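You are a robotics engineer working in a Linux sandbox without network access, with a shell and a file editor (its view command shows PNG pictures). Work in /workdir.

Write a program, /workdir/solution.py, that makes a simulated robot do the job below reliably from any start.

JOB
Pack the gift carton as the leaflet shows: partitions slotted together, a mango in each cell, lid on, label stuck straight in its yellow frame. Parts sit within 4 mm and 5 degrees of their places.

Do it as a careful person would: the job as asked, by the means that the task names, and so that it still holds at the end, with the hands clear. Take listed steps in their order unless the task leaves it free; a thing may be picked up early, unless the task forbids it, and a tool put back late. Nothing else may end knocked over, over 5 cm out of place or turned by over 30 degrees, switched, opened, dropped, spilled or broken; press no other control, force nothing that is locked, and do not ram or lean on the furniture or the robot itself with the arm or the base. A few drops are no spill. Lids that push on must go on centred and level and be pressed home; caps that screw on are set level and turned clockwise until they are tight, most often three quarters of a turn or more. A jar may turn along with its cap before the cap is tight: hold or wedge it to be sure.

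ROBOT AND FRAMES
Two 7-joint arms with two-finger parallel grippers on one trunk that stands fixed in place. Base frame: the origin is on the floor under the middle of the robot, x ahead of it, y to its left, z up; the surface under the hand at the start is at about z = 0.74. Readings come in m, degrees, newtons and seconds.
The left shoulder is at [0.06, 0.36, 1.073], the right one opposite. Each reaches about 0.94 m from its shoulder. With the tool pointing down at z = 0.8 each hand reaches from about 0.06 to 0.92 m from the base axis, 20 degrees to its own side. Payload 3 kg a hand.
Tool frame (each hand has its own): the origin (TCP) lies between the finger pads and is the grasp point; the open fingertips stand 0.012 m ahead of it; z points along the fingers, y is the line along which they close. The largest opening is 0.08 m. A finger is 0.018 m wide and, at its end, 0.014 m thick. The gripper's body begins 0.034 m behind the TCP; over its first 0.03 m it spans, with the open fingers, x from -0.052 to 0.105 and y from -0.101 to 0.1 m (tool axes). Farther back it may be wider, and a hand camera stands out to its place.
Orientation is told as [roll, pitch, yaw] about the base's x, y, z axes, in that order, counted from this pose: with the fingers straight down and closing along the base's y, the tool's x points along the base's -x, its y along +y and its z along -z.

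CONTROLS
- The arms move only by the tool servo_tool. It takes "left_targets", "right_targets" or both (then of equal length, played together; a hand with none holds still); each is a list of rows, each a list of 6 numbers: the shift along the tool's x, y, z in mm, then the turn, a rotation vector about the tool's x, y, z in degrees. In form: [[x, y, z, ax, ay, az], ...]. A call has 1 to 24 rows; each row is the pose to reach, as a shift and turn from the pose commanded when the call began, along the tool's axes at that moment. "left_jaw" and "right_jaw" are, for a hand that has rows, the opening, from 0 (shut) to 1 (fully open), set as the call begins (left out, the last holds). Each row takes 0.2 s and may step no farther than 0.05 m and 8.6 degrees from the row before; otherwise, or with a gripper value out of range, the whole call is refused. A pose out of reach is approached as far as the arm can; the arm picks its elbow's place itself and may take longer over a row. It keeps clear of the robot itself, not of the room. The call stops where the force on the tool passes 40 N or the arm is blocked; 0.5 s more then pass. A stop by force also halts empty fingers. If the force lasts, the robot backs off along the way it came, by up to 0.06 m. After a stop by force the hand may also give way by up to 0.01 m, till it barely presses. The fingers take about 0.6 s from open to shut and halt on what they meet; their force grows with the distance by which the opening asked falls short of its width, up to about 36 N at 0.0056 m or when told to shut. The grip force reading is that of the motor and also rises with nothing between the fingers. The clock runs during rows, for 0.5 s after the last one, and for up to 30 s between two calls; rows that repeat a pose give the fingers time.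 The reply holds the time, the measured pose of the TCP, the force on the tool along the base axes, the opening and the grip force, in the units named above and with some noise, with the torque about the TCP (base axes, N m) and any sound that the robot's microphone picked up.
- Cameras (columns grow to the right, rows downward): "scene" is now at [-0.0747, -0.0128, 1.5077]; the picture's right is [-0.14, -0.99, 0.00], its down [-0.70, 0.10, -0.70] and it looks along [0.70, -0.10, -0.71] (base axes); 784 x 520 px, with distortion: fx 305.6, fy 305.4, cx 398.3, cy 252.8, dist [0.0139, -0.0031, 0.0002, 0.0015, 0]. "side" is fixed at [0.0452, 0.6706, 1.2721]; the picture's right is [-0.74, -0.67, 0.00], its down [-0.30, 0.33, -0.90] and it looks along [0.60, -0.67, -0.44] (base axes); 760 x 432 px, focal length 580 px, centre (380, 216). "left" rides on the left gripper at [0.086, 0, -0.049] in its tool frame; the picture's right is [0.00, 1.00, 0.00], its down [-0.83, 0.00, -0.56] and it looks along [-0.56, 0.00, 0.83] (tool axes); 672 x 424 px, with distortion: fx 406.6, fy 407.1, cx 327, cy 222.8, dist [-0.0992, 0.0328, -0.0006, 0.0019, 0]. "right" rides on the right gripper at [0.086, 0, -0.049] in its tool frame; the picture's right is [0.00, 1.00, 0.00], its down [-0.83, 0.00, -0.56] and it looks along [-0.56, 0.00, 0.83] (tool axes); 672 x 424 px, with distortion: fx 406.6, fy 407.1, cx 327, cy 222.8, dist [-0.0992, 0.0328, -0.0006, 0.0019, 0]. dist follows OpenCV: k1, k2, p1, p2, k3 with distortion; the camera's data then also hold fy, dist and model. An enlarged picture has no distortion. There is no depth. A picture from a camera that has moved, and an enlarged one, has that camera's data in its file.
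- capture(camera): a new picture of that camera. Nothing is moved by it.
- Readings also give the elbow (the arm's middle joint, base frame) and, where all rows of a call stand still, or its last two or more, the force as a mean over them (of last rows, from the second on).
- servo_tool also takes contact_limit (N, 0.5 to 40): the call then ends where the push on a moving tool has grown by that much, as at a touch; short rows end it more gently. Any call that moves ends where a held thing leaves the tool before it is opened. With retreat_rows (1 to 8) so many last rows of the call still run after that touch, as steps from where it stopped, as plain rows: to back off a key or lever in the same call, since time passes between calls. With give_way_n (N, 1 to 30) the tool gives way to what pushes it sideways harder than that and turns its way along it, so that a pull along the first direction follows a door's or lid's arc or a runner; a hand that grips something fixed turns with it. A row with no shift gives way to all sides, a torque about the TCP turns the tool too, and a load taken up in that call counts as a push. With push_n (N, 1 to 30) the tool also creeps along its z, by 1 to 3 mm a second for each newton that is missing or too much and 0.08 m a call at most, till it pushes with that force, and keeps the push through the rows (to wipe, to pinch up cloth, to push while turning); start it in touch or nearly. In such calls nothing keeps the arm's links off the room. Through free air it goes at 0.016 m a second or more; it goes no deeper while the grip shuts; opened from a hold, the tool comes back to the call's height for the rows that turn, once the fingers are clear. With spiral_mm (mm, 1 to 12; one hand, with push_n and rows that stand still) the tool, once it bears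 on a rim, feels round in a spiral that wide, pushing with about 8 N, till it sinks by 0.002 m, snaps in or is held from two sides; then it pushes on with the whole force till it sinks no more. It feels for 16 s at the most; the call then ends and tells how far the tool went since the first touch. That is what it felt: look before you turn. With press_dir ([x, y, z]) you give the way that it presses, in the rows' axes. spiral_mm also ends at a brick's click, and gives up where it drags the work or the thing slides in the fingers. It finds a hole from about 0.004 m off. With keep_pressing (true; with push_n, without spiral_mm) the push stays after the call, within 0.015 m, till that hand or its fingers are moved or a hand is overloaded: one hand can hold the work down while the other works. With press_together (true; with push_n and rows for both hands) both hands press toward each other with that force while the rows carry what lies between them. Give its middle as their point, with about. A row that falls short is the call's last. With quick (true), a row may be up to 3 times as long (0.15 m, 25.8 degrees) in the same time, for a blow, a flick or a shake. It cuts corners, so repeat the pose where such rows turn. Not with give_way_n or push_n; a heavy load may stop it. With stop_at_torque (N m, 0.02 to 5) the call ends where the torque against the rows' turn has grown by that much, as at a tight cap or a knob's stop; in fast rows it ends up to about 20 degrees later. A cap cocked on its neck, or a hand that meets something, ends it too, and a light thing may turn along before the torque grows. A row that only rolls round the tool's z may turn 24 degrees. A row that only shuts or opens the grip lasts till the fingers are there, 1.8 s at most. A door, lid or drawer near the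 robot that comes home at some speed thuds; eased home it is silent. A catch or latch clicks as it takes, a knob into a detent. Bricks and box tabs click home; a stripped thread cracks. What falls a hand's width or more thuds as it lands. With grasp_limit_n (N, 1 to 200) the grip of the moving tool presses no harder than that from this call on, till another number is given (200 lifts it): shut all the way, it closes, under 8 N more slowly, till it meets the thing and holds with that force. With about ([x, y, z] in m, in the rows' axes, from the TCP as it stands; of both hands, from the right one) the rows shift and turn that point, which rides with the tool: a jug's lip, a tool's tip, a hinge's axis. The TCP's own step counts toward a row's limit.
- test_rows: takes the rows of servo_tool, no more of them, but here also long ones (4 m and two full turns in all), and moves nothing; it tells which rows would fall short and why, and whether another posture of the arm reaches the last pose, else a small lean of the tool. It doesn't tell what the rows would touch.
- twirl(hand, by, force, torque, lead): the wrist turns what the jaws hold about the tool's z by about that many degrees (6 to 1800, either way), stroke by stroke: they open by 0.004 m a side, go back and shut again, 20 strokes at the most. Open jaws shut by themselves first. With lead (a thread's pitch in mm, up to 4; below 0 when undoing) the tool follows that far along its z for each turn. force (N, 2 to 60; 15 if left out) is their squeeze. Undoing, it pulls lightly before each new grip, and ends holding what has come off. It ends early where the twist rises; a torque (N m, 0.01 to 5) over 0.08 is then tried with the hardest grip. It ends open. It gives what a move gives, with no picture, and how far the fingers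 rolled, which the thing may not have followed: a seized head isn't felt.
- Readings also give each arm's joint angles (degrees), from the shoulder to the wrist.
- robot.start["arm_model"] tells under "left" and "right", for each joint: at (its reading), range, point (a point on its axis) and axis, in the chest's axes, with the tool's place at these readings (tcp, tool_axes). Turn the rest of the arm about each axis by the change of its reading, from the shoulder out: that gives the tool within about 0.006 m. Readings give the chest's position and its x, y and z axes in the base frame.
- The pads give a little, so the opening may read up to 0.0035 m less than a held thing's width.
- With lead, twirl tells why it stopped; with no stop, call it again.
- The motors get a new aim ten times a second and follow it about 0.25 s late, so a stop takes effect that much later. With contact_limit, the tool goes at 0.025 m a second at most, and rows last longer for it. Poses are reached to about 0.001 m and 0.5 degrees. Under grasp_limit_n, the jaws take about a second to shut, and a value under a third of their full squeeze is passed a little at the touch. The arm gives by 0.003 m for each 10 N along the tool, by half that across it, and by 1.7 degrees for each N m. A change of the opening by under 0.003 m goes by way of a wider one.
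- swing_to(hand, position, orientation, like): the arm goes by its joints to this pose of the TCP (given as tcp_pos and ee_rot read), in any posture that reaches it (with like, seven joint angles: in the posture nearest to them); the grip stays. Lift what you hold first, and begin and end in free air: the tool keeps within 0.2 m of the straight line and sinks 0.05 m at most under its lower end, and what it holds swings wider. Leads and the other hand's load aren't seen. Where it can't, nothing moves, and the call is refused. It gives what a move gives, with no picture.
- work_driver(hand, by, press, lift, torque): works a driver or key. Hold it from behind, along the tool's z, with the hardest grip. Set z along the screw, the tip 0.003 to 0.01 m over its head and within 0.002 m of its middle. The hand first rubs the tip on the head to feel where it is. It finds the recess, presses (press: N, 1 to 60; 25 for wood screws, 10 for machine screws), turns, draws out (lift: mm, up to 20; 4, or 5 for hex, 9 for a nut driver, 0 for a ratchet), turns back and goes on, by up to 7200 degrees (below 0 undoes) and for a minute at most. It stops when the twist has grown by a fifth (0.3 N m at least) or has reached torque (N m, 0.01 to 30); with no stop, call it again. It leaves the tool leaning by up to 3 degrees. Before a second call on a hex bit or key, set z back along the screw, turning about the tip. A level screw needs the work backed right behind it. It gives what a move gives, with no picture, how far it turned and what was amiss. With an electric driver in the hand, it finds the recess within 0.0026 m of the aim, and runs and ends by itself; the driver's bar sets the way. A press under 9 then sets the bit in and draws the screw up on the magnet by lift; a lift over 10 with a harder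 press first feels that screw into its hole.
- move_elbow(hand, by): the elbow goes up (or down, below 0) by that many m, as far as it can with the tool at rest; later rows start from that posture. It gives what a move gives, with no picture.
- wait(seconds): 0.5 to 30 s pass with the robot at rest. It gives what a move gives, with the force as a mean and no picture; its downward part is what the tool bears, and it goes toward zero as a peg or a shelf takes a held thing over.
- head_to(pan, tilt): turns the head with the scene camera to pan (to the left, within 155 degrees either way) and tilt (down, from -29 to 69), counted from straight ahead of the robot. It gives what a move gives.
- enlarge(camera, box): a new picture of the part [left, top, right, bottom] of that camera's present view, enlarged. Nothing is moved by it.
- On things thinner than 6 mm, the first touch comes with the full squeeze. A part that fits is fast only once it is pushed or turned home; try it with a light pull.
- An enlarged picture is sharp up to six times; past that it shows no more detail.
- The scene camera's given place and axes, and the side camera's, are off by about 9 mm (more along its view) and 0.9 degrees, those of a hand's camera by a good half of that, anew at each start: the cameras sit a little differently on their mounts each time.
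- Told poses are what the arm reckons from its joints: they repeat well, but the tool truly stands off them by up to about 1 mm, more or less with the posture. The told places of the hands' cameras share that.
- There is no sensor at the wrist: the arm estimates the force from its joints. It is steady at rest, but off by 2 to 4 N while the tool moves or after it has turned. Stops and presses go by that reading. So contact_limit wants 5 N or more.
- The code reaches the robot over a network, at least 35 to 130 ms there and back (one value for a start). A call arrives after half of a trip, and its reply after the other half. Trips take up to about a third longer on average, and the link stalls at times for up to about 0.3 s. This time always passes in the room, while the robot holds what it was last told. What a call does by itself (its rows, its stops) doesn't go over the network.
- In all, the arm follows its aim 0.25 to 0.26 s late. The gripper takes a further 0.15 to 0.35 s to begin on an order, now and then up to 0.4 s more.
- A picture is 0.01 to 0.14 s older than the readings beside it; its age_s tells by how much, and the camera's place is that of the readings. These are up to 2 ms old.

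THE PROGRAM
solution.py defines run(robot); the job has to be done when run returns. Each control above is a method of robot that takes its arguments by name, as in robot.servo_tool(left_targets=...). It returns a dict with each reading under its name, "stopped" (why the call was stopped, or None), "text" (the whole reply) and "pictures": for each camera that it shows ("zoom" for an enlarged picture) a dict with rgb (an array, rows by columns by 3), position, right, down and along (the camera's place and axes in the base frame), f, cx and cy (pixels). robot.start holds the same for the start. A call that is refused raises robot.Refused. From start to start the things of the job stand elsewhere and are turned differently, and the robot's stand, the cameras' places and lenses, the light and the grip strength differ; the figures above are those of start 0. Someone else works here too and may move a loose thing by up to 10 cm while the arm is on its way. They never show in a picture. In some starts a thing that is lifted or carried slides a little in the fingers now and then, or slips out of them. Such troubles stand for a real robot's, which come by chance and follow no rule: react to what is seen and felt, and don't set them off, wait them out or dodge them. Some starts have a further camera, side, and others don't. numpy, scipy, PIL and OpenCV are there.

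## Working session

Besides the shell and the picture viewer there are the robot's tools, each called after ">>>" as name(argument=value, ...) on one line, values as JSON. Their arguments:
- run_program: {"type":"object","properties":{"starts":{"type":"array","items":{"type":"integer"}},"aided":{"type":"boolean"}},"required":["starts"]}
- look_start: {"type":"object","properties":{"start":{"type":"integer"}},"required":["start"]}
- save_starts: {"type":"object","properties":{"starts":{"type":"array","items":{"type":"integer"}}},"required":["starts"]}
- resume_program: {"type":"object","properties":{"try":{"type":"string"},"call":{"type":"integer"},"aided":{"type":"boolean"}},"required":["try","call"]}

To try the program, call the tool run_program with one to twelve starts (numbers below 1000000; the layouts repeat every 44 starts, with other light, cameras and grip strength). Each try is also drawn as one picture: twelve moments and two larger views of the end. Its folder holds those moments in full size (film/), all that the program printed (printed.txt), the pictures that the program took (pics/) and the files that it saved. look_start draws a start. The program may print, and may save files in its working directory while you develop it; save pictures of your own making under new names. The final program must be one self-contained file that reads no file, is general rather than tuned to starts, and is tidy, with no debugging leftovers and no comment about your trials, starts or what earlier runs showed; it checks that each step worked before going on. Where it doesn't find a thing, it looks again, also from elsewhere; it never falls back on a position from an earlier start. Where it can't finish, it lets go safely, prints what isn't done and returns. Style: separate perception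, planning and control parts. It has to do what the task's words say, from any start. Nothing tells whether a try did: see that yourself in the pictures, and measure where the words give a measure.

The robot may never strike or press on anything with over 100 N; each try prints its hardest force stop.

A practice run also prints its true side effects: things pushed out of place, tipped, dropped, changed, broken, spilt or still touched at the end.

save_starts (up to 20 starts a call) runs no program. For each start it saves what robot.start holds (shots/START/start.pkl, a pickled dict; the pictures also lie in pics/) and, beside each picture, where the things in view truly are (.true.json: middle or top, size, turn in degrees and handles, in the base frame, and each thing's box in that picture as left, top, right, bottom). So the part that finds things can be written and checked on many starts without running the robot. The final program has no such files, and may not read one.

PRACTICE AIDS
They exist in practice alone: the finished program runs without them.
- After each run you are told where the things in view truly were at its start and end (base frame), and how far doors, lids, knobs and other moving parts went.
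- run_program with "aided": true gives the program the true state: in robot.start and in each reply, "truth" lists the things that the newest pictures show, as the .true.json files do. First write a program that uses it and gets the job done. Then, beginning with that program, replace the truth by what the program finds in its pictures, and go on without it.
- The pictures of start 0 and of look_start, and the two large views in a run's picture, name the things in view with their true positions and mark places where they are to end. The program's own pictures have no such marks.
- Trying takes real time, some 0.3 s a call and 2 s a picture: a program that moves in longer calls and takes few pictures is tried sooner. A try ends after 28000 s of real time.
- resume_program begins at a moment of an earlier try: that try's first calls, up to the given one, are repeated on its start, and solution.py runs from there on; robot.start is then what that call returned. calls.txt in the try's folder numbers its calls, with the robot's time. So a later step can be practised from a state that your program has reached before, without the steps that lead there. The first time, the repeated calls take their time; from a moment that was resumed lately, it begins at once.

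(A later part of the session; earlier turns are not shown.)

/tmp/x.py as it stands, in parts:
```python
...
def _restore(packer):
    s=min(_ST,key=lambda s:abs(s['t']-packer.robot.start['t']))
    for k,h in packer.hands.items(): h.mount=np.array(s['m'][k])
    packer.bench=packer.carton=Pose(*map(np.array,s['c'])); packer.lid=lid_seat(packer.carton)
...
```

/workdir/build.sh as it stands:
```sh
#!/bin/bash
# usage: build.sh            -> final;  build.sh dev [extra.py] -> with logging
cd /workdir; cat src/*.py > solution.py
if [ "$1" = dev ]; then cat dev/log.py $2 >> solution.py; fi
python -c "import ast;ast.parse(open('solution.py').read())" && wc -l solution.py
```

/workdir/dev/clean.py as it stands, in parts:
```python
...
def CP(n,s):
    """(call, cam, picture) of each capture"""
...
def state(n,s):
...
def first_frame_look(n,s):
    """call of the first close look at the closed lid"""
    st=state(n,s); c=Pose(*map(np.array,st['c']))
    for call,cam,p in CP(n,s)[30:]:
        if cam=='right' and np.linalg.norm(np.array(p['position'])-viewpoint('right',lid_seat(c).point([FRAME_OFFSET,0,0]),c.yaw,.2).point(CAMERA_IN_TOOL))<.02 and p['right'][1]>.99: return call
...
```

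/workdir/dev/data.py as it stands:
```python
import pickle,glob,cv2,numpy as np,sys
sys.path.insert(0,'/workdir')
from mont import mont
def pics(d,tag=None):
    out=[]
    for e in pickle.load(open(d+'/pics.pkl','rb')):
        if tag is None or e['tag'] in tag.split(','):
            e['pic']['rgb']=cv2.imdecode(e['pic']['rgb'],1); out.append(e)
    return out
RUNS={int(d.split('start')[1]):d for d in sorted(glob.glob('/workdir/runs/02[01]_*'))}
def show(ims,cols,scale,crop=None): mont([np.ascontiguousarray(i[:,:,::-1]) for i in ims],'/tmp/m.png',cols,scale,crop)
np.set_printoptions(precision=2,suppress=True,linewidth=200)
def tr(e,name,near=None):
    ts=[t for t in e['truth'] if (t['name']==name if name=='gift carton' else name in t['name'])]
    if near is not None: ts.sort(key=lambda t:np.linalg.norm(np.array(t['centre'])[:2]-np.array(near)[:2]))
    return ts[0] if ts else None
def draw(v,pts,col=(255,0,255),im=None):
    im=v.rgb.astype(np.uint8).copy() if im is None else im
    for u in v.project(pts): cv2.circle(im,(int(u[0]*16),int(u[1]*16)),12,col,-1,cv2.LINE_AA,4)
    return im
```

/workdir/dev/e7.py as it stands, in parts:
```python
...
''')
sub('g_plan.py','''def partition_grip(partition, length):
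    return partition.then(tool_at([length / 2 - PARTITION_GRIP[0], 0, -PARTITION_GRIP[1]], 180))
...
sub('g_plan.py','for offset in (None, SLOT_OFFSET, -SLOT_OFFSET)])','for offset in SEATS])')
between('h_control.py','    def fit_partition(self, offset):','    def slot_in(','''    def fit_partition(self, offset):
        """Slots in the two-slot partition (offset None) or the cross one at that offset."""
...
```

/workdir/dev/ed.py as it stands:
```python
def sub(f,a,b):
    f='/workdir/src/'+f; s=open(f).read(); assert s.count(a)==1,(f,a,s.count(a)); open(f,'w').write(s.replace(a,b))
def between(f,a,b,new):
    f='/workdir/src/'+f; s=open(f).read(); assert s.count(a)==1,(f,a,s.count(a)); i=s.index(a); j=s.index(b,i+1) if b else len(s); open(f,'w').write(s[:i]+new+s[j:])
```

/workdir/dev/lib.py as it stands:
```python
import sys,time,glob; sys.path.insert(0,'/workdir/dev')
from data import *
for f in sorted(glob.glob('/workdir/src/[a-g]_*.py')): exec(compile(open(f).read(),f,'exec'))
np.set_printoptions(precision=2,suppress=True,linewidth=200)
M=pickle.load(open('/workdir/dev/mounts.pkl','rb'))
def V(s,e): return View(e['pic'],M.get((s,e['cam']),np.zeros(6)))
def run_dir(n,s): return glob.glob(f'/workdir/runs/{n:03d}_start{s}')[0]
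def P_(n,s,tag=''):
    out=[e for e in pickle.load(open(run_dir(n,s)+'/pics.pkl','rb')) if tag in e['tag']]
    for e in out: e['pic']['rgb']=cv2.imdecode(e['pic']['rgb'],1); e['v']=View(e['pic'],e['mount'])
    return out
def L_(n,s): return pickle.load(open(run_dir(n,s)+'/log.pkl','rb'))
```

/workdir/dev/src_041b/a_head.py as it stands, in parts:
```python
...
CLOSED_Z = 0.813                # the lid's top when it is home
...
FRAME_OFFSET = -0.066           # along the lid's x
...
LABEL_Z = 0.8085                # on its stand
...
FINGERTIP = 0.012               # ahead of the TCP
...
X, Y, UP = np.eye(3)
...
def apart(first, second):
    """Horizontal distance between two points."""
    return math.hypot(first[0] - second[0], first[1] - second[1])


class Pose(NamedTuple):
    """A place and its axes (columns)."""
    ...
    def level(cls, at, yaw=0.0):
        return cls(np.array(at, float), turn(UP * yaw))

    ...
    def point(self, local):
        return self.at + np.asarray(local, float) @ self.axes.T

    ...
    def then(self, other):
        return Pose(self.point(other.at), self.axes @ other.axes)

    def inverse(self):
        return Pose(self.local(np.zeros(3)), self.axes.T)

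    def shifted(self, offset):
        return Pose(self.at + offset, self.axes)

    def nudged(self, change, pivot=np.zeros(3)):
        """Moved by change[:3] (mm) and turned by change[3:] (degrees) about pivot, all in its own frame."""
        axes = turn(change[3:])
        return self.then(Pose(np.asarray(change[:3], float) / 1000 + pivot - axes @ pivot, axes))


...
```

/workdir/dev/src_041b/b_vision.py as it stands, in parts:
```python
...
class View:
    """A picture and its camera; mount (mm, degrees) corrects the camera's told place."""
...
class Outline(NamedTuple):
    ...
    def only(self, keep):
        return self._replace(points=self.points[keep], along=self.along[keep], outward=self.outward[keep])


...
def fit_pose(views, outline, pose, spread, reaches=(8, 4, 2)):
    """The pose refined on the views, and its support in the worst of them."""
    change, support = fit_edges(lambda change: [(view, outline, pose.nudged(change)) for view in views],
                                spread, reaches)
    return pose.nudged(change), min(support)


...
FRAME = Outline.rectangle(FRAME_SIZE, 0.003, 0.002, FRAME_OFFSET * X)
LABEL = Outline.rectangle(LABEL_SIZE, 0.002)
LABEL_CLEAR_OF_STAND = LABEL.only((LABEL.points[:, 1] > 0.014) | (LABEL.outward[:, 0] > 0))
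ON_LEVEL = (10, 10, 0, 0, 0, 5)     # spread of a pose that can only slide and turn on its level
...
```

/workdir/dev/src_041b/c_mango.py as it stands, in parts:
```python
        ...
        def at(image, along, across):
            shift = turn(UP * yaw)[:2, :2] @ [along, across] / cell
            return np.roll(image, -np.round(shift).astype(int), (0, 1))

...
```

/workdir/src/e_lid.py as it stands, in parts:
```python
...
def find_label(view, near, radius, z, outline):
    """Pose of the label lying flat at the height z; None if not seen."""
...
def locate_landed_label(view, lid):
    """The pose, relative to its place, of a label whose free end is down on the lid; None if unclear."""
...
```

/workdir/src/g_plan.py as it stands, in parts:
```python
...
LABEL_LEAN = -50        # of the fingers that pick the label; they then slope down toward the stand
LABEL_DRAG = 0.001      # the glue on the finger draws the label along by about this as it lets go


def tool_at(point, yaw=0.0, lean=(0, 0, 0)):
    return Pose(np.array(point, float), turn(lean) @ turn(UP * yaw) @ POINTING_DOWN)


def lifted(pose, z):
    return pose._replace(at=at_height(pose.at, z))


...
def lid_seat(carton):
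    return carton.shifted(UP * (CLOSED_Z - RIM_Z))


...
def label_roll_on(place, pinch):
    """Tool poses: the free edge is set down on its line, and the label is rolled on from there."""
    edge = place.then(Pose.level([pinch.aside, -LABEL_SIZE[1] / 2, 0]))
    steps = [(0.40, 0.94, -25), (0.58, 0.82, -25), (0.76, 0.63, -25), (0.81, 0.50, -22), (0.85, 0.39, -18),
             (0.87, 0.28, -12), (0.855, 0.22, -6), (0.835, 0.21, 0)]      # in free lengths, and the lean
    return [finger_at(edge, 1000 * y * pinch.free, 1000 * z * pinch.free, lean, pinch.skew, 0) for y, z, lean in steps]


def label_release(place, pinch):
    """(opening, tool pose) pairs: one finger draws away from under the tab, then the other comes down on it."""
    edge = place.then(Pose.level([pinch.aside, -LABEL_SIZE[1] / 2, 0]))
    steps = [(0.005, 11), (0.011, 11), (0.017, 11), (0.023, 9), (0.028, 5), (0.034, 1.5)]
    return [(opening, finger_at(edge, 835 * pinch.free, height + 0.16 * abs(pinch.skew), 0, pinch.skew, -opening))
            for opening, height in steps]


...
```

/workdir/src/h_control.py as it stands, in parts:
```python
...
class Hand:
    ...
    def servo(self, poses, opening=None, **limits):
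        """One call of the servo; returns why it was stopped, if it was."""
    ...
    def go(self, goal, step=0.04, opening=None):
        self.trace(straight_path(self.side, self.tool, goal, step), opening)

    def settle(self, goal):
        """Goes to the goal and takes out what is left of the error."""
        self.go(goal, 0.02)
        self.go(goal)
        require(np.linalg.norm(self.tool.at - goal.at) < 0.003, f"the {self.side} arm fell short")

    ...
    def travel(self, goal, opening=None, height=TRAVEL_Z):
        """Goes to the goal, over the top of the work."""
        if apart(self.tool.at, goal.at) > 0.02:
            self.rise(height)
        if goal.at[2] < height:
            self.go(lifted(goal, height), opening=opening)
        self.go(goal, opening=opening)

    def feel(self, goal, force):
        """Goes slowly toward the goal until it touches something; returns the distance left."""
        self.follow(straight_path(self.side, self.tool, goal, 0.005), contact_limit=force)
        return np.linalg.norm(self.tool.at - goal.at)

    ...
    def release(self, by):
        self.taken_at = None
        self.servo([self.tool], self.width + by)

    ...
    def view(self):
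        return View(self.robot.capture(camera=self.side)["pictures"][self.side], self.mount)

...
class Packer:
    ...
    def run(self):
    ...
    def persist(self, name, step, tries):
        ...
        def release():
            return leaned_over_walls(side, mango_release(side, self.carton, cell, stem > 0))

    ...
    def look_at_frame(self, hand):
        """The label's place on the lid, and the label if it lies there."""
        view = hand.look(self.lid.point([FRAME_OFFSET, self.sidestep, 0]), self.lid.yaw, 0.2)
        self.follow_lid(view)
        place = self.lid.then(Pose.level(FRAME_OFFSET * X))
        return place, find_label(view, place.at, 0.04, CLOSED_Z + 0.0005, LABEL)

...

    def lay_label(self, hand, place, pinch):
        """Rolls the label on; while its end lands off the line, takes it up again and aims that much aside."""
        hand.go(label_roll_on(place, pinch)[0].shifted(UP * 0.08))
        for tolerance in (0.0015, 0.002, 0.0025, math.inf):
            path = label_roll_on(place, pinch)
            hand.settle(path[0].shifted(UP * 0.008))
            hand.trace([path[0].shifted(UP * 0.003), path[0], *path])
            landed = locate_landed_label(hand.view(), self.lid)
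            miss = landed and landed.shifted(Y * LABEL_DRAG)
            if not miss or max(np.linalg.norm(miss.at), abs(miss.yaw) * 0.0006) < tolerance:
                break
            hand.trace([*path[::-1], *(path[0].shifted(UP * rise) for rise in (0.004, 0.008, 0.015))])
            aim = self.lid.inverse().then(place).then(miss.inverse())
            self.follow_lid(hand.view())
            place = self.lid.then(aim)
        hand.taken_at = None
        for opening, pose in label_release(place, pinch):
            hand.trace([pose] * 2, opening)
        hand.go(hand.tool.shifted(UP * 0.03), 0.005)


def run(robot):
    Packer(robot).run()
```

```bash
cd /workdir/dev; cat > t23.py <<'E'
from clean import *
n=int(sys.argv[1]); ims=[]
for s in map(int,sys.argv[2].split(',')):
    st=state(n,s); c=Pose(*map(np.array,st['c'])); lid=lid_seat(c); c0=first_frame_look(n,s); out=[]; mine=[]
    for call,cam,p in CP(n,s):
        if call<c0: continue
        v=View(p,np.array(st['m'][cam]))
        if call<=c0+3: lid,_=fit_pose([v],FRAME,lid,ON_LEVEL,(16,8,4,2)); continue
        if cam=='right' and p['position'][2]<.93 and apart(p['position'],lid.at)<.2:
            l2,sup=fit_pose([v],FRAME.only(FRAME.points[:,1]<0),lid,ON_LEVEL,(24,12,6,3))
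            m=locate_landed_label(v,lid); out.append(f"[{call} z{p['position'][2]*1000:.0f} lid{((l2.at-lid.at)[:2]*1000).round(1)} "+(f"{(m.at[:2]*1000).round(1)} {m.yaw:.1f}]" if m else 'None]'))
            if m: last=draw(v,l2.then(Pose.level(FRAME_OFFSET*X)).then(m).point(LABEL.points))
        elif cam=='right' and apart(p['position'],lid.at)<.2 and len(mine)==0:
            l2,sup=fit_pose([v],FRAME,lid,ON_LEVEL,(16,8,4,2)); pl=l2.then(Pose.level(FRAME_OFFSET*X)); lab=find_label(v,pl.at,.04,CLOSED_Z+.0005,LABEL)
            if lab: m=pl.inverse().then(lab); out.append(f"final lid{((l2.at-lid.at)[:2]*1000).round(1)} {(m.at[:2]*1000).round(1)} {m.yaw:.1f}"); mine=[last,p['rgb']]
    ims+=mine; print(s,*out)
show(ims,4,.55)
E
python t23.py 42 100,101,103,104,105,106,107
```

```text
100 [317 z872 lid[ 1.4 -1.5] [-0.9 -0.3] -1.0] final lid[ 1.4 -0. ] [-1.1 -0.1] -0.2
101 [278 z886 lid[ 0.4 -0.6] [ 0.2 -4.6] 1.0] [284 z884 lid[ 0.2 -1.6] [ 1.4 -0.4] -1.5] final lid[0.2 1.5] [1.5 2.8] -1.0
103 [277 z884 lid[ 0.7 -1.7] [-0.8  0.5] 0.5] [283 z885 lid[-0. -2.] [-1.2 -1.8] -1.0] final lid[-0.6  1. ] [-1.3 -1.7] -0.4
104 [308 z867 lid[ 0.9 -1.2] [ 0.7 -3.9] 0.5] [310 z914 lid[1.1 0.4] None] [314 z866 lid[ 1.1 -0.7] [ 2.5 -1. ] 0.0] [316 z914 lid[ 1.4 -0.7] None] [320 z866 lid[ 1.5 -0.7] [-1.7 -1.8] -0.5] final lid[0.6 1.3] [-1.7 -0. ] -0.5
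105 [277 z884 lid[ 1.1 -1.3] [0.9 1.6] 1.0] [283 z884 lid[ 2.2 -1.4] [-1.6  0.9] -1.0] [289 z885 lid[ 2.4 -2.2] [ 1.3 -2.6] -0.5] final lid[0.5 0.5] [ 1.3 -5.6] -0.3
106 [298 z867 lid[-0.3 -1.3] [2. 1.] -0.0] [300 z916 lid[ 0.1 -1.2] None] [304 z866 lid[ 0.6 -1.6] [ 0.1 -1.9] -1.5] final lid[-0.1 -1.5] [-2.3 -0.1] -4.9
107 [366 z885 lid[ 0.6 -1.1] [-2.3  3.3] 0.5] [372 z886 lid[ 0.8 -0.1] [ 0.7 -4.7] -0.0] [378 z886 lid[ 0.2 -2.4] [-0.5  2. ] -0.0] [384 z886 lid[ 1.2 -2.1] [-0.8 -2. ] -0.0] final lid[0.2 0.5] [-0.4 -2.1] -0.4
```

View /tmp/m.png

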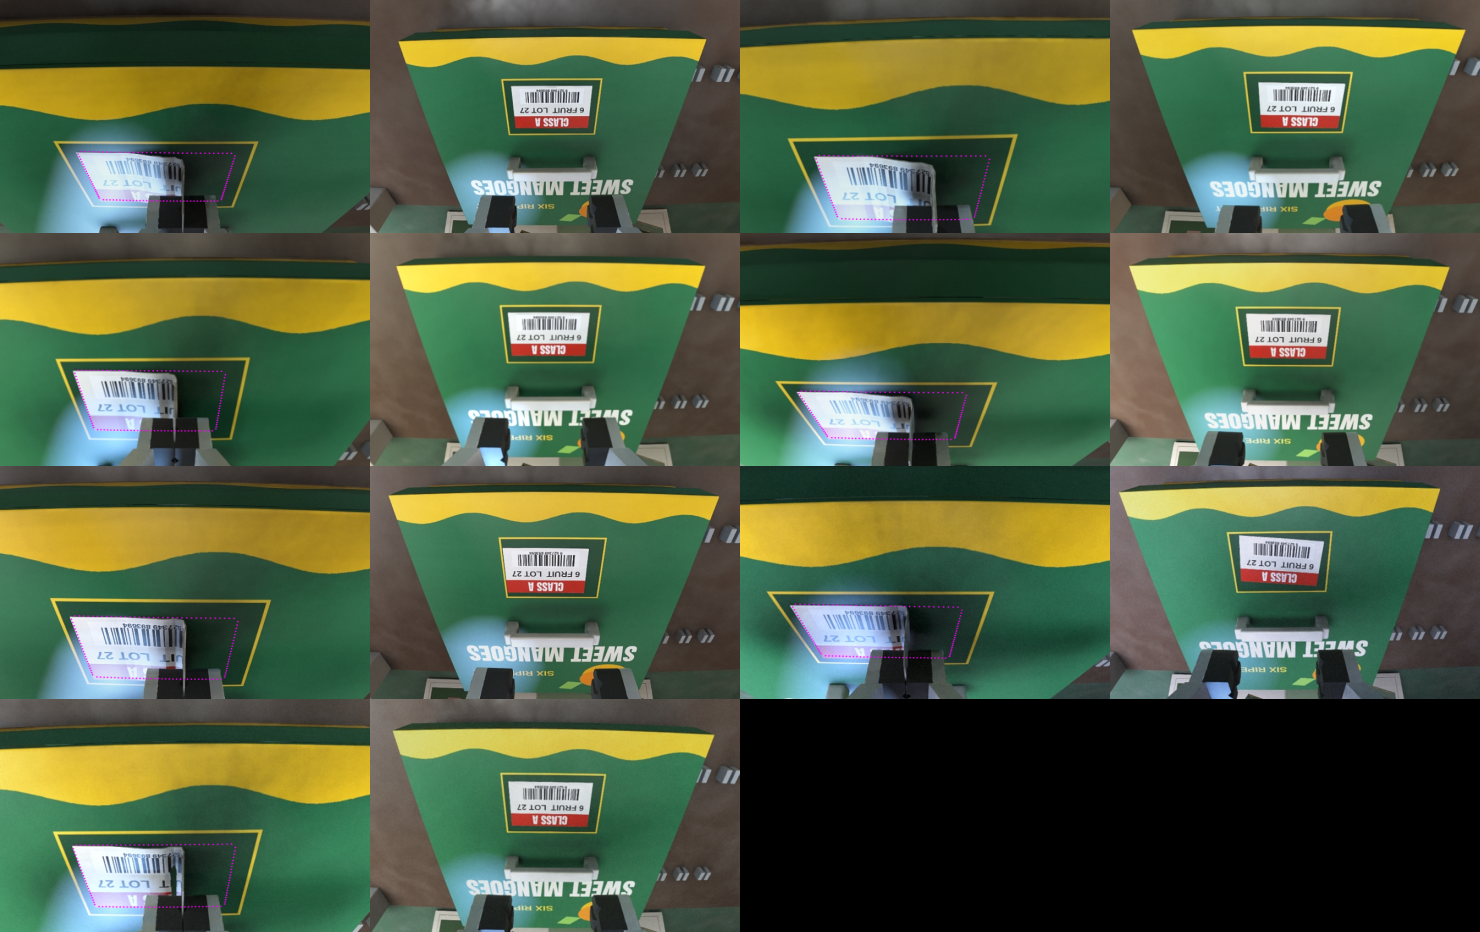

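```bash
cd /workdir; sed -n 287,302p runs/042_start105/calls.txt | tr '\n' ';'; cat > dev/r_drag.py <<'E'
def _main(packer):
    _restore(packer)
    hand = packer.hands['right']
    def meas(tag):
        place, label = packer.look_at_frame(hand)
        off = place.inverse().then(label); print(tag, (off.at[:2] * 1000).round(1), round(off.yaw, 1), 'lid', (packer.lid.at[:2]*1000).round(1)); return place, label
    def force(): return packer.robot.wait(seconds=0.5)['right_ft_force'][2]
    place, label = meas('released')
    # height of the lid, felt beside the label
    t = place.then(tool_at([0.0, -0.06, FINGERTIP]))
    hand.travel(t.shifted(UP * 0.01), opening=0.0); f0 = force()
    hand.feel(t.shifted(-UP * 0.004), 5); z = hand.tool.at[2]; f = force(); print('touch', round(z, 4), round(t.at[2], 4), f0, f)
    z0 = z + (f - f0) * 0.0003
    # A: push its end
    t = lifted(label.then(tool_at([0, -0.035 - 0.014 - 0.004, 0])), z0 - 0.0004)
    hand.go(t.shifted(UP * 0.003)); hand.go(t); print('f', force() - f0)
    hand.go(t.shifted(Y * 0.007), 0.001); hand.go(hand.tool.shifted(UP * 0.01))
    place, label = meas('pushed by its end')
    # B: drag by its top, lightly
    for depth in (0.0002, 0.0008, 0.002):
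        t = lifted(label.then(tool_at([0, 0, 0])), z0 - depth)
        hand.travel(t.shifted(UP * 0.004)); f0 = force(); hand.go(t, 0.002); print('f', force() - f0)
        hand.go(t.shifted(Y * 0.003), 0.001); hand.go(hand.tool.shifted(UP * 0.01))
        place, label = meas(f'dragged {depth}')
E
cat /tmp/st.py dev/r_drag.py > /tmp/x.py; ./build.sh dev /tmp/x.py
```

```text
287 451.7 s servo_tool;288 454.5 s servo_tool;289 454.6 s capture;290 456.0 s servo_tool;291 457.4 s servo_tool;292 458.6 s servo_tool;293 459.8 s servo_tool;294 461.0 s servo_tool;295 462.2 s servo_tool;296 464.4 s servo_tool;297 465.8 s servo_tool;298 466.8 s servo_tool;299 467.8 s servo_tool;300 467.9 s capture;301 469.8 s servo_tool;302 471.2 s servo_tool;1955 solution.py
```

>>> resume_program(try="042_start105", call=296, aided=true)

```text
start 105: the program crashed; ended at 469 s after 4 calls; force stops 0; side effects: none; picture: runs/044_start105/film.png
truly, at the start (base frame, m): two-slot partition middle [0.645, 0.005, 0.774], turned 0.0 degrees; one-slot partition middle [0.645, 0.04, 0.774], turned 0.0 degrees; one-slot partition middle [0.645, 0.075, 0.774], turned 0.0 degrees; gift mango middle [0.535, 0.145, 0.773], turned 2.0 degrees; gift mango middle [0.536, 0.244, 0.773], turned 175.0 degrees; gift mango middle [0.65, 0.152, 0.772], turned -4.0 degrees; gift mango middle [0.653, 0.235, 0.773], turned 1.0 degrees; gift mango middle [0.771, 0.154, 0.773], turned -178.0 degrees; gift mango middle [0.77, 0.235, 0.773], turned -4.0 degrees; carton lid middle [0.519, -0.509, 0.773], turned -119.0 degrees; class label middle [0.797, -0.46, 0.808], turned -90.0 degrees; folded orange t-shirt middle [0.644, 0.457, 0.769], turned -89.0 degrees; folded orange t-shirt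 middle [0.638, 0.463, 0.75], turned -91.0 degrees; gift carton middle [0.645, -0.16, 0.779], turned -90.0 degrees; gift carton board middle [0.645, -0.16, 0.774], turned -90.0 degrees; gift carton leaflet middle [0.948, -0.184, 0.873], turned -90.0 degrees
truly, at the end (base frame, m): two-slot partition middle [0.645, -0.159, 0.778], turned 0.0 degrees; one-slot partition middle [0.686, -0.16, 0.778], turned 90.0 degrees; one-slot partition middle [0.603, -0.159, 0.778], turned -90.0 degrees; gift mango middle [0.726, -0.22, 0.777], turned -90.0 degrees; gift mango middle [0.728, -0.104, 0.777], turned -91.0 degrees; gift mango middle [0.642, -0.216, 0.776], turned -89.0 degrees; gift mango middle [0.645, -0.101, 0.777], turned -92.0 degrees; gift mango middle [0.562, -0.104, 0.777], turned -91.0 degrees; gift mango middle [0.561, -0.221, 0.777], turned -91.0 degrees; carton lid middle [0.644, -0.158, 0.81], turned -90.0 degrees; class label middle [0.579, -0.163, 0.813], turned -91.0 degrees; gift carton middle [0.644, -0.159, 0.779], turned -90.0 degrees; gift carton board middle [0.645, -0.16, 0.774], turned -90.0 degrees; folded orange t-shirt middle [0.644, 0.457, 0.769], turned -89.0 degrees; folded orange t-shirt middle [0.638, 0.463, 0.75], turned -91.0 degrees; gift carton leaflet middle [0.948, -0.184, 0.873], turned -90.0 degrees
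Traceback (most recent call last):
  File "solution.py", line 1922, in run
    try: _main(spy.packer)
         ~~~~~^^^^^^^^^^^^
  File "solution.py", line 1939, in _main
    place, label = meas('released')
                   ~~~~^^^^^^^^^^^^
  File "solution.py", line 1936, in meas
    place, label = packer.look_at_frame(hand)
                   ~~~~~~~~~~~~~~~~~~~~^^^^^^
  File "solution.py", line 1835, in look_at_frame
    self.follow_lid(view)
    ~~~~~~~~~~~~~~~^^^^^^
  File "solution.py", line 1843, in follow_lid
    lid = require(find_lid(view, self.lid.at, 0.15, CLOSED_Z), "the frame does not show")
  File "solution.py", line 1270, in require
    raise Trouble(trouble)
<run_path>.Trouble: the frame does not show
```

```bash
cd /workdir/dev; python clean.py 42 105; cd ..; cat /tmp/st.py dev/r_drag.py > /tmp/x.py; ./build.sh dev /tmp/x.py
```

```text
105 247 387.8 [-0.9 -0.6  4.5 -0.3  0.  -0.4]
1955 solution.py
```

>>> resume_program(try="042_start105", call=296, aided=true)

```text
start 105: the program ran to its end; ended at 521 s after 49 calls; force stops 0; side effects: none; picture: runs/045_start105/film.png
truly, at the start (base frame, m): two-slot partition middle [0.645, 0.005, 0.774], turned 0.0 degrees; one-slot partition middle [0.645, 0.04, 0.774], turned 0.0 degrees; one-slot partition middle [0.645, 0.075, 0.774], turned 0.0 degrees; gift mango middle [0.535, 0.145, 0.773], turned 2.0 degrees; gift mango middle [0.536, 0.244, 0.773], turned 175.0 degrees; gift mango middle [0.65, 0.152, 0.772], turned -4.0 degrees; gift mango middle [0.653, 0.235, 0.773], turned 1.0 degrees; gift mango middle [0.771, 0.154, 0.773], turned -178.0 degrees; gift mango middle [0.77, 0.235, 0.773], turned -4.0 degrees; carton lid middle [0.519, -0.509, 0.773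], turned -119.0 degrees; class label middle [0.797, -0.46, 0.808], turned -90.0 degrees; folded orange t-shirt middle [0.644, 0.457, 0.769], turned -89.0 degrees; folded orange t-shirt middle [0.638, 0.463, 0.75], turned -91.0 degrees; gift carton middle [0.645, -0.16, 0.779], turned -90.0 degrees; gift carton board middle [0.645, -0.16, 0.774], turned -90.0 degrees; gift carton leaflet middle [0.948, -0.184, 0.873], turned -90.0 degrees
truly, at the end (base frame, m): carton lid middle [0.645, -0.156, 0.81], turned -91.0 degrees; class label middle [0.58, -0.161, 0.813], turned -91.0 degrees; gift carton middle [0.644, -0.158, 0.779], turned -91.0 degrees; gift carton board middle [0.645, -0.16, 0.774], turned -90.0 degrees; folded orange t-shirt middle [0.644, 0.457, 0.769], turned -89.0 degrees; folded orange t-shirt middle [0.638, 0.463, 0.75], turned -91.0 degrees; gift carton leaflet middle [0.948, -0.184, 0.873], turned -90.0 degrees
released [ 1.3 -5.6] -0.3 lid [ 645.3 -156.4]
touch 0.8254 0.825 0.6 0.9
f -0.5
pushed by its end [ 1.2 -5.6] -0.3 lid [ 645.9 -155.3]
f 1.7999999999999998
dragged 0.0002 [ 1.2 -5.6] -0.3 lid [ 645.5 -155.2]
f 3.2
dragged 0.0008 [ 1.2 -5.6] -0.3 lid [ 645.6 -154.8]
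f 4.800000000000001
dragged 0.002 [ 1.2 -5.6] -0.3 lid [ 646.  -154.4]
```

```bash
cd /workdir; cat > dev/r_rel.py <<'E'
def _main(packer):
    _restore(packer)
    hand = packer.hands['right']
    tr = hand.trace
    def trace(poses, opening=None):
        tr(poses, opening)
        if opening and opening < .035 and hand.tool.at[2] < 0.85:
            m = locate_landed_label(hand.view(), packer.lid); print(opening, m and ((m.at[:2]*1000).round(1), round(m.yaw, 1)))
    hand.trace = trace
    L = globals()['locate_landed_label']
    lay = packer.lay_label
    def lay2(hand, place, pinch):
        print('pinch', np.round([pinch.free * 1000, pinch.aside * 1000, pinch.skew], 1)); lay(hand, place, pinch)
    packer.lay_label = lay2
    packer.persist("label", packer.stick_label, 1)
E
cat /tmp/st.py dev/r_rel.py > /tmp/x.py; ./build.sh dev /tmp/x.py
```

```text
1946 solution.py
```

>>> resume_program(try="042_start105", call=247, aided=true)

```text
start 105: the program ran to its end; ended at 488 s after 77 calls; force stops 0; side effects: none; picture: runs/046_start105/film.png
truly, at the start (base frame, m): two-slot partition middle [0.645, 0.005, 0.774], turned 0.0 degrees; one-slot partition middle [0.645, 0.04, 0.774], turned 0.0 degrees; one-slot partition middle [0.645, 0.075, 0.774], turned 0.0 degrees; gift mango middle [0.535, 0.145, 0.773], turned 2.0 degrees; gift mango middle [0.536, 0.244, 0.773], turned 175.0 degrees; gift mango middle [0.65, 0.152, 0.772], turned -4.0 degrees; gift mango middle [0.653, 0.235, 0.773], turned 1.0 degrees; gift mango middle [0.771, 0.154, 0.773], turned -178.0 degrees; gift mango middle [0.77, 0.235, 0.773], turned -4.0 degrees; carton lid middle [0.519, -0.509, 0.773], turned -119.0 degrees; class label middle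 [0.797, -0.46, 0.808], turned -90.0 degrees; folded orange t-shirt middle [0.644, 0.457, 0.769], turned -89.0 degrees; folded orange t-shirt middle [0.638, 0.463, 0.75], turned -91.0 degrees; gift carton middle [0.645, -0.16, 0.779], turned -90.0 degrees; gift carton board middle [0.645, -0.16, 0.774], turned -90.0 degrees; gift carton leaflet middle [0.948, -0.184, 0.873], turned -90.0 degrees
truly, at the end (base frame, m): two-slot partition middle [0.645, -0.16, 0.778], turned 0.0 degrees; one-slot partition middle [0.686, -0.16, 0.778], turned 90.0 degrees; one-slot partition middle [0.603, -0.159, 0.778], turned -90.0 degrees; gift mango middle [0.726, -0.22, 0.777], turned -90.0 degrees; gift mango middle [0.728, -0.104, 0.777], turned -91.0 degrees; gift mango middle [0.642, -0.216, 0.776], turned -89.0 degrees; gift mango middle [0.645, -0.101, 0.777], turned -91.0 degrees; gift mango middle [0.562, -0.104, 0.777], turned -91.0 degrees; gift mango middle [0.561, -0.221, 0.777], turned -91.0 degrees; carton lid middle [0.643, -0.158, 0.81], turned -90.0 degrees; class label middle [0.577, -0.155, 0.813], turned -90.0 degrees; gift carton middle [0.644, -0.159, 0.779], turned -90.0 degrees; gift carton board middle [0.645, -0.16, 0.774], turned -90.0 degrees; folded orange t-shirt middle [0.644, 0.457, 0.769], turned -89.0 degrees; folded orange t-shirt middle [0.638, 0.463, 0.75], turned -91.0 degrees; gift carton leaflet middle [0.948, -0.184, 0.873], turned -90.0 degrees
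pinch [55.7  1.9  0.2]
0.005 (array([-0.4,  2.6]), 1.0)
0.011 (array([0. , 2.8]), -0.0)
0.017 (array([0. , 2.8]), -0.0)
0.023 (array([0.2, 2.8]), 0.0)
0.028 (array([0.2, 2.7]), 0.0)
0.034 (array([0.2, 2.7]), 0.0)
The label is 2.9 mm and 0.2 degrees off its place.
```

```bash
cd /workdir/dev; python - <<'E'
from lib import *
P=P_(46,105,'lay_label')
for e in P:
    m=locate_landed_label(e['v'],Pose.level([*tr(e,'lid')['centre'][:2],CLOSED_Z],0)); print(e['call'],round(e['w'],4),(e['p']*1000).round(1),m and ((m.at[:2]*1000).round(1),round(m.yaw,1)),tr(e,'label')['centre'],tr(e,'label')['foot_top_z'])
show([e['pic']['rgb'][200:,100:520] for e in P][-9:],3,1.1)
E
```

```text
30 0.0003 [ 580.5 -145.3  837.1] (array([0.1, 1.9]), -0.5) [0.578, -0.169, 0.826] [0.813, 0.839]
32 0.0003 [ 580.3 -165.   890.8] None [0.578, -0.178, 0.86] [0.828, 0.892]
36 0.0003 [ 580.5 -147.9  836.4] (array([ 1. , -0.8]), -0.5) [0.578, -0.171, 0.826] [0.813, 0.838]
38 0.0048 [ 580.6 -145.5  835.5] (array([-0.4,  2.6]), 1.0) [0.578, -0.167, 0.825] [0.813, 0.837]
40 0.0108 [ 580.5 -142.8  836.4] (array([-0. ,  2.8]), -0.0) [0.578, -0.164, 0.826] [0.813, 0.838]
42 0.0168 [ 581.  -139.7  835.4] (array([0. , 2.7]), -0.0) [0.579, -0.161, 0.825] [0.813, 0.837]
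44 0.0228 [ 580.2 -136.2  834.5] (array([0.2, 2.8]), 0.0) [0.577, -0.157, 0.822] [0.813, 0.832]
46 0.0279 [ 581.1 -134.   830.3] (array([0.2, 2.8]), -0.0) [0.577, -0.155, 0.813] [0.813, 0.814]
48 0.0339 [ 580.3 -130.8  826.6] (array([0.2, 2.8]), 0.0) [0.577, -0.155, 0.813] [0.813, 0.814]
```

View /tmp/m.png

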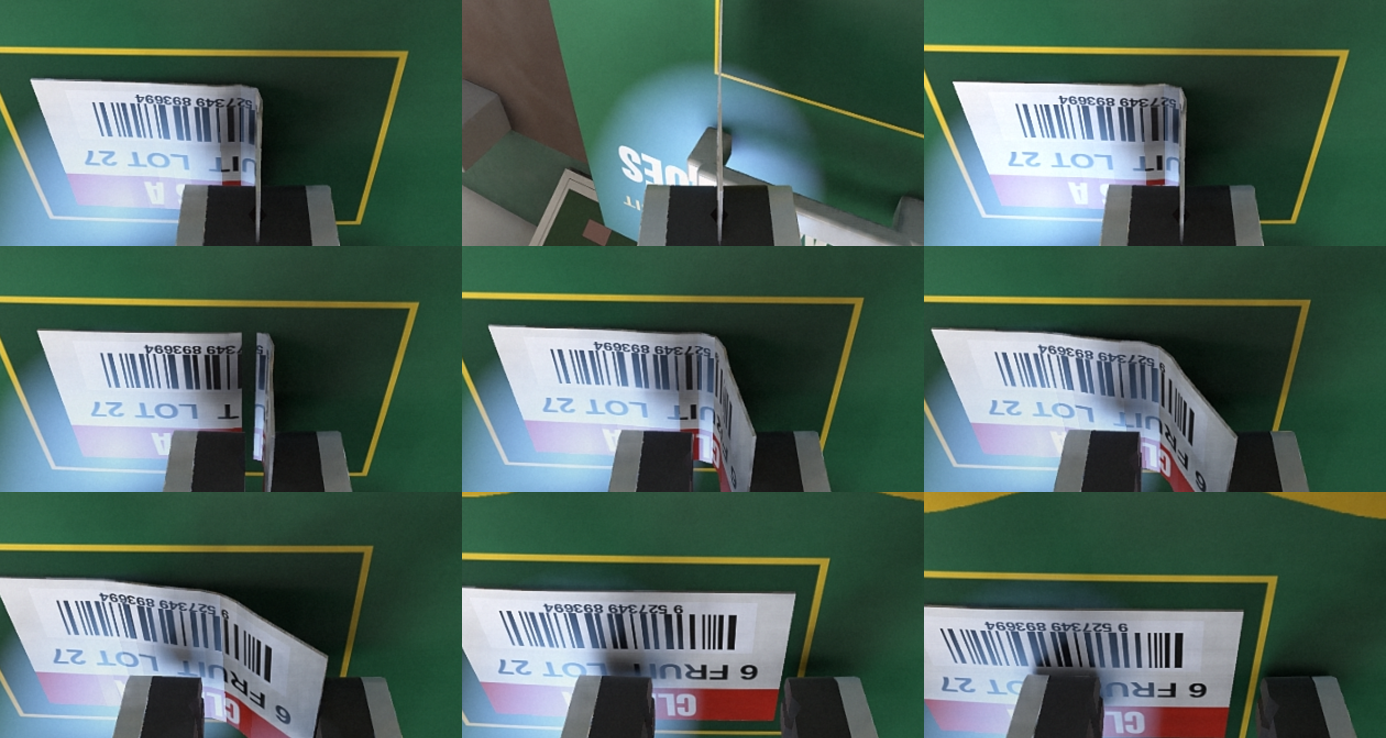

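```bash
cd /workdir; cat > dev/r_rel2.py <<'E'
def _main(packer):
    _restore(packer)
    def lay2(hand, place, pinch):
        print('pinch', np.round([pinch.free * 1000, pinch.aside * 1000, pinch.skew], 1))
        def meas(tag):
            m = locate_landed_label(hand.view(), packer.lid); print(tag, (hand.tool.at*1000).round(1), m and ((m.at[:2]*1000).round(1), round(m.yaw, 1))); return m
        path = label_roll_on(place, pinch)
        hand.go(path[0].shifted(UP * 0.08)); hand.settle(path[0].shifted(UP * 0.008))
        hand.trace([path[0].shifted(UP * 0.003), path[0], *path]); meas('landed')
        for d in [(0,0,0),(0,2,0),(0,4,0),(0,2,0),(0,0,0),(0,-3,0),(0,0,0),(2,0,0),(-2,0,0),(0,0,0),(0,0,3),(0,0,-3),(0,0,0)]:
            hand.trace([label_roll_on(place.nudged([d[0],d[1],0,0,0,d[2]]), pinch)[-1]]); meas(d)
        hand.taken_at = None
        hand.servo([hand.tool] * 2, 0.004); meas('open')
        t = hand.tool
        hand.trace([t.shifted(Y * .002)]); meas('+2')
        hand.trace([t.shifted(X * .002)]); meas('x+2')
        for opening, pose in label_release(place, pinch)[1:]:
            hand.trace([pose] * 2, opening); meas(opening)
        hand.go(hand.tool.shifted(UP * 0.03), 0.005)
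    packer.lay_label = lay2
    packer.persist("label", packer.stick_label, 1)
E
cat /tmp/st.py dev/r_rel2.py > /tmp/x.py; ./build.sh dev /tmp/x.py
```

```text
1952 solution.py
```

>>> resume_program(try="042_start105", call=247, aided=true)

```text
start 105: the program ran to its end; ended at 499 s after 101 calls; force stops 0; side effects: none; picture: runs/047_start105/film.png
truly, at the start (base frame, m): two-slot partition middle [0.645, 0.005, 0.774], turned 0.0 degrees; one-slot partition middle [0.645, 0.04, 0.774], turned 0.0 degrees; one-slot partition middle [0.645, 0.075, 0.774], turned 0.0 degrees; gift mango middle [0.535, 0.145, 0.773], turned 2.0 degrees; gift mango middle [0.536, 0.244, 0.773], turned 175.0 degrees; gift mango middle [0.65, 0.152, 0.772], turned -4.0 degrees; gift mango middle [0.653, 0.235, 0.773], turned 1.0 degrees; gift mango middle [0.771, 0.154, 0.773], turned -178.0 degrees; gift mango middle [0.77, 0.235, 0.773], turned -4.0 degrees; carton lid middle [0.519, -0.509, 0.773], turned -119.0 degrees; class label middle [0.797, -0.46, 0.808], turned -90.0 degrees; folded orange t-shirt middle [0.644, 0.457, 0.769], turned -89.0 degrees; folded orange t-shirt middle [0.638, 0.463, 0.75], turned -91.0 degrees; gift carton middle [0.645, -0.16, 0.779], turned -90.0 degrees; gift carton board middle [0.645, -0.16, 0.774], turned -90.0 degrees; gift carton leaflet middle [0.948, -0.184, 0.873], turned -90.0 degrees
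truly, at the end (base frame, m): carton lid middle [0.644, -0.158, 0.81], turned -90.0 degrees; class label middle [0.579, -0.157, 0.813], turned -91.0 degrees; gift carton middle [0.644, -0.159, 0.779], turned -90.0 degrees; gift carton board middle [0.645, -0.16, 0.774], turned -90.0 degrees; folded orange t-shirt middle [0.644, 0.457, 0.769], turned -89.0 degrees; folded orange t-shirt middle [0.638, 0.463, 0.75], turned -91.0 degrees; gift carton leaflet middle [0.948, -0.184, 0.873], turned -90.0 degrees
pinch [55.6  0.2  0.4]
landed [ 577.7 -145.   836.1] (array([-1.2,  2.1]), 1.5)
(0, 0, 0) [ 579.2 -145.4  837.1] (array([-0.2,  2.2]), -0.5)
(0, 2, 0) [ 578.6 -144.3  836.3] (array([-1. ,  2.1]), 1.5)
(0, 4, 0) [ 579.3 -141.2  836.4] (array([-0.2,  4.9]), 1.0)
(0, 2, 0) [ 578.4 -143.7  837. ] (array([0.4, 4.6]), 0.5)
(0, 0, 0) [ 578.1 -145.2  837.4] (array([-0.3,  3.8]), 0.5)
(0, -3, 0) [ 579.3 -148.3  836.1] (array([0.7, 0.3]), 0.5)
(0, 0, 0) [ 578.4 -145.6  837. ] (array([0.4, 0.4]), 1.0)
(2, 0, 0) [ 580.7 -146.   836.4] (array([1.7, 0.6]), 0.5)
(-2, 0, 0) [ 577.2 -145.2  836.1] (array([-0.3,  1.1]), 0.5)
(0, 0, 0) [ 578.  -145.8  837.5] (array([-2.2,  1.1]), 1.5)
(0, 0, 3) [ 578.2 -145.1  836.6] (array([-0.8,  1.5]), 4.0)
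(0, 0, -3) [ 578.6 -144.8  836.4] (array([-0.2,  1.4]), 1.5)
(0, 0, 0) [ 579.5 -146.4  836.4] (array([1.1, 0.4]), -0.5)
open [ 579.3 -146.2  836.4] (array([1.1, 0.6]), -1.0)
+2 [ 580.  -144.3  836.4] (array([1.1, 0.6]), -1.0)
x+2 [ 580.5 -146.2  836.5] (array([0.4, 0.6]), 0.5)
0.011 [ 579.4 -140.4  836.6] (array([1.6, 0.9]), -1.0)
0.017 [ 578.5 -136.8  836.5] (array([0.8, 0.4]), -0.5)
0.023 [ 578.4 -133.7  833.3] (array([1.1, 0.6]), -1.0)
0.028 [ 579.1 -131.8  830.3] (array([0.8, 0.7]), -0.5)
0.034 [ 578.8 -128.6  826.8] (array([0.9, 0.6]), -1.0)
The label is 1.2 mm and 0.6 degrees off its place.
```

```bash
cd /workdir/dev; python - <<'E'
from ed import *
between('h_control.py','    def lay_label(self, hand, place, pinch):','\n\ndef run(robot):','''    def lay_label(self, hand, place, pinch):
        """Rolls the label on, steers it into line while it is still pinched, and lets go."""
        path = label_roll_on(place, pinch)
        hand.go(path[0].shifted(UP * 0.08))
        hand.settle(path[0].shifted(UP * 0.008))
        hand.trace([path[0].shifted(UP * 0.003), path[0], *path])
        for tolerance in np.linspace(0.001, 0.0025, 8):
            miss = locate_landed_label(hand.view(), self.lid)
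            if not miss or max(np.linalg.norm(miss.at), abs(miss.yaw) * 0.0006) < tolerance:
                break
            place = place.nudged(-0.8 * np.r_[1000 * miss.at, 0, 0, miss.yaw])
            hand.trace(label_roll_on(place, pinch)[-1:])
        hand.release(0.004)     # with the arm at rest: the jaws' timing is too unsure for it to move yet
        for opening, pose in label_release(place, pinch):
            hand.trace([pose] * 2, opening)
        hand.go(hand.tool.shifted(UP * 0.03), 0.005)
''')
sub('g_plan.py',"steps = [(0.005, 11), (0.011, 11),","steps = [(0.011, 11),")
sub('g_plan.py',"LABEL_DRAG = 0.001      # the glue on the finger draws the label along by about this as it lets go\n","")
E
python clean.py 42 102; cd ..; cat > dev/r_back.py <<'E'
def _main(packer):
    _restore(packer)
    hand = packer.hands['right']
    def look():
        view = hand.look(np.array([.797, -.27, LABEL_Z]), 0, 0.2); l = find_label(view, np.array([.797, -.27, LABEL_Z]), .05, LABEL_Z, LABEL_CLEAR_OF_STAND)
        print('label', l and ((l.at * 1000).round(1), round(l.yaw, 1))); return l
    for depth in (0.0003, 0.001, 0.002):
        l = look(); d = -0.260 - l.at[1]
        t = tool_at([.797, -0.276 - d / 2, LABEL_Z + FINGERTIP])
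        hand.travel(t.shifted(UP * 0.01), opening=0.0); f0 = packer.robot.wait(seconds=.5)['right_ft_force'][2]
        hand.settle(t.shifted(UP * .003)); hand.go(t.shifted(-UP * depth), .002); print('f', packer.robot.wait(seconds=.5)['right_ft_force'][2] - f0, hand.tool.at[2])
        hand.go(t.shifted(-UP * depth + Y * d), .003); hand.go(hand.tool.shifted(UP * .02), .005)
    look()
E
cat /tmp/st.py dev/r_back.py > /tmp/x.py; ./build.sh dev /tmp/x.py
```

```text
102 250 387.2 [ 1.5 -1.6 -3.2 -0.   0.  -0.1]
1940 solution.py
```

>>> resume_program(try="042_start102", call=288, aided=true)

```text
start 102: the program ran to its end; ended at 506 s after 42 calls; force stops 0; side effects: none; picture: runs/048_start102/film.png
truly, at the start (base frame, m): two-slot partition middle [0.645, 0.205, 0.774], turned 0.0 degrees; one-slot partition middle [0.645, 0.24, 0.774], turned 0.0 degrees; one-slot partition middle [0.645, 0.275, 0.774], turned 0.0 degrees; gift mango middle [0.535, 0.345, 0.773], turned 2.0 degrees; gift mango middle [0.536, 0.444, 0.773], turned 175.0 degrees; gift mango middle [0.65, 0.352, 0.772], turned -4.0 degrees; gift mango middle [0.653, 0.435, 0.773], turned 1.0 degrees; gift mango middle [0.771, 0.355, 0.773], turned -178.0 degrees; gift mango middle [0.77, 0.436, 0.773], turned -4.0 degrees; carton lid middle [0.64, -0.338, 0.774], turned -3.0 degrees; class label middle [0.797, -0.26, 0.808], turned -90.0 degrees; gift carton middle [0.645, 0.04, 0.779], turned -90.0 degrees; gift carton board middle [0.645, 0.04, 0.774], turned -90.0 degrees; folded orange t-shirt middle [0.643, 0.658, 0.769], turned -89.0 degrees; folded orange t-shirt middle [0.637, 0.663, 0.75], turned -91.0 degrees
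truly, at the end (base frame, m): carton lid middle [0.642, 0.04, 0.81], turned -91.0 degrees; class label middle [0.799, -0.284, 0.808], turned -89.0 degrees; gift carton leaflet middle [0.935, 0.04, 0.873], turned -90.0 degrees; gift carton board middle [0.645, 0.04, 0.774], turned -90.0 degrees; folded orange t-shirt middle [0.643, 0.658, 0.769], turned -89.0 degrees; gift carton middle [0.642, 0.04, 0.779], turned -91.0 degrees; folded orange t-shirt middle [0.637, 0.663, 0.75], turned -91.0 degrees
label (array([ 799.1, -284.9,  808.5]), 1.0)
f 1.3 0.8203
label (array([ 799. , -284.8,  808.5]), 0.9)
f 2.5 0.8205
label (array([ 798.9, -284.9,  808.5]), 0.9)
f 5.7 0.8205
label (array([ 799. , -284.9,  808.5]), 0.9)
```

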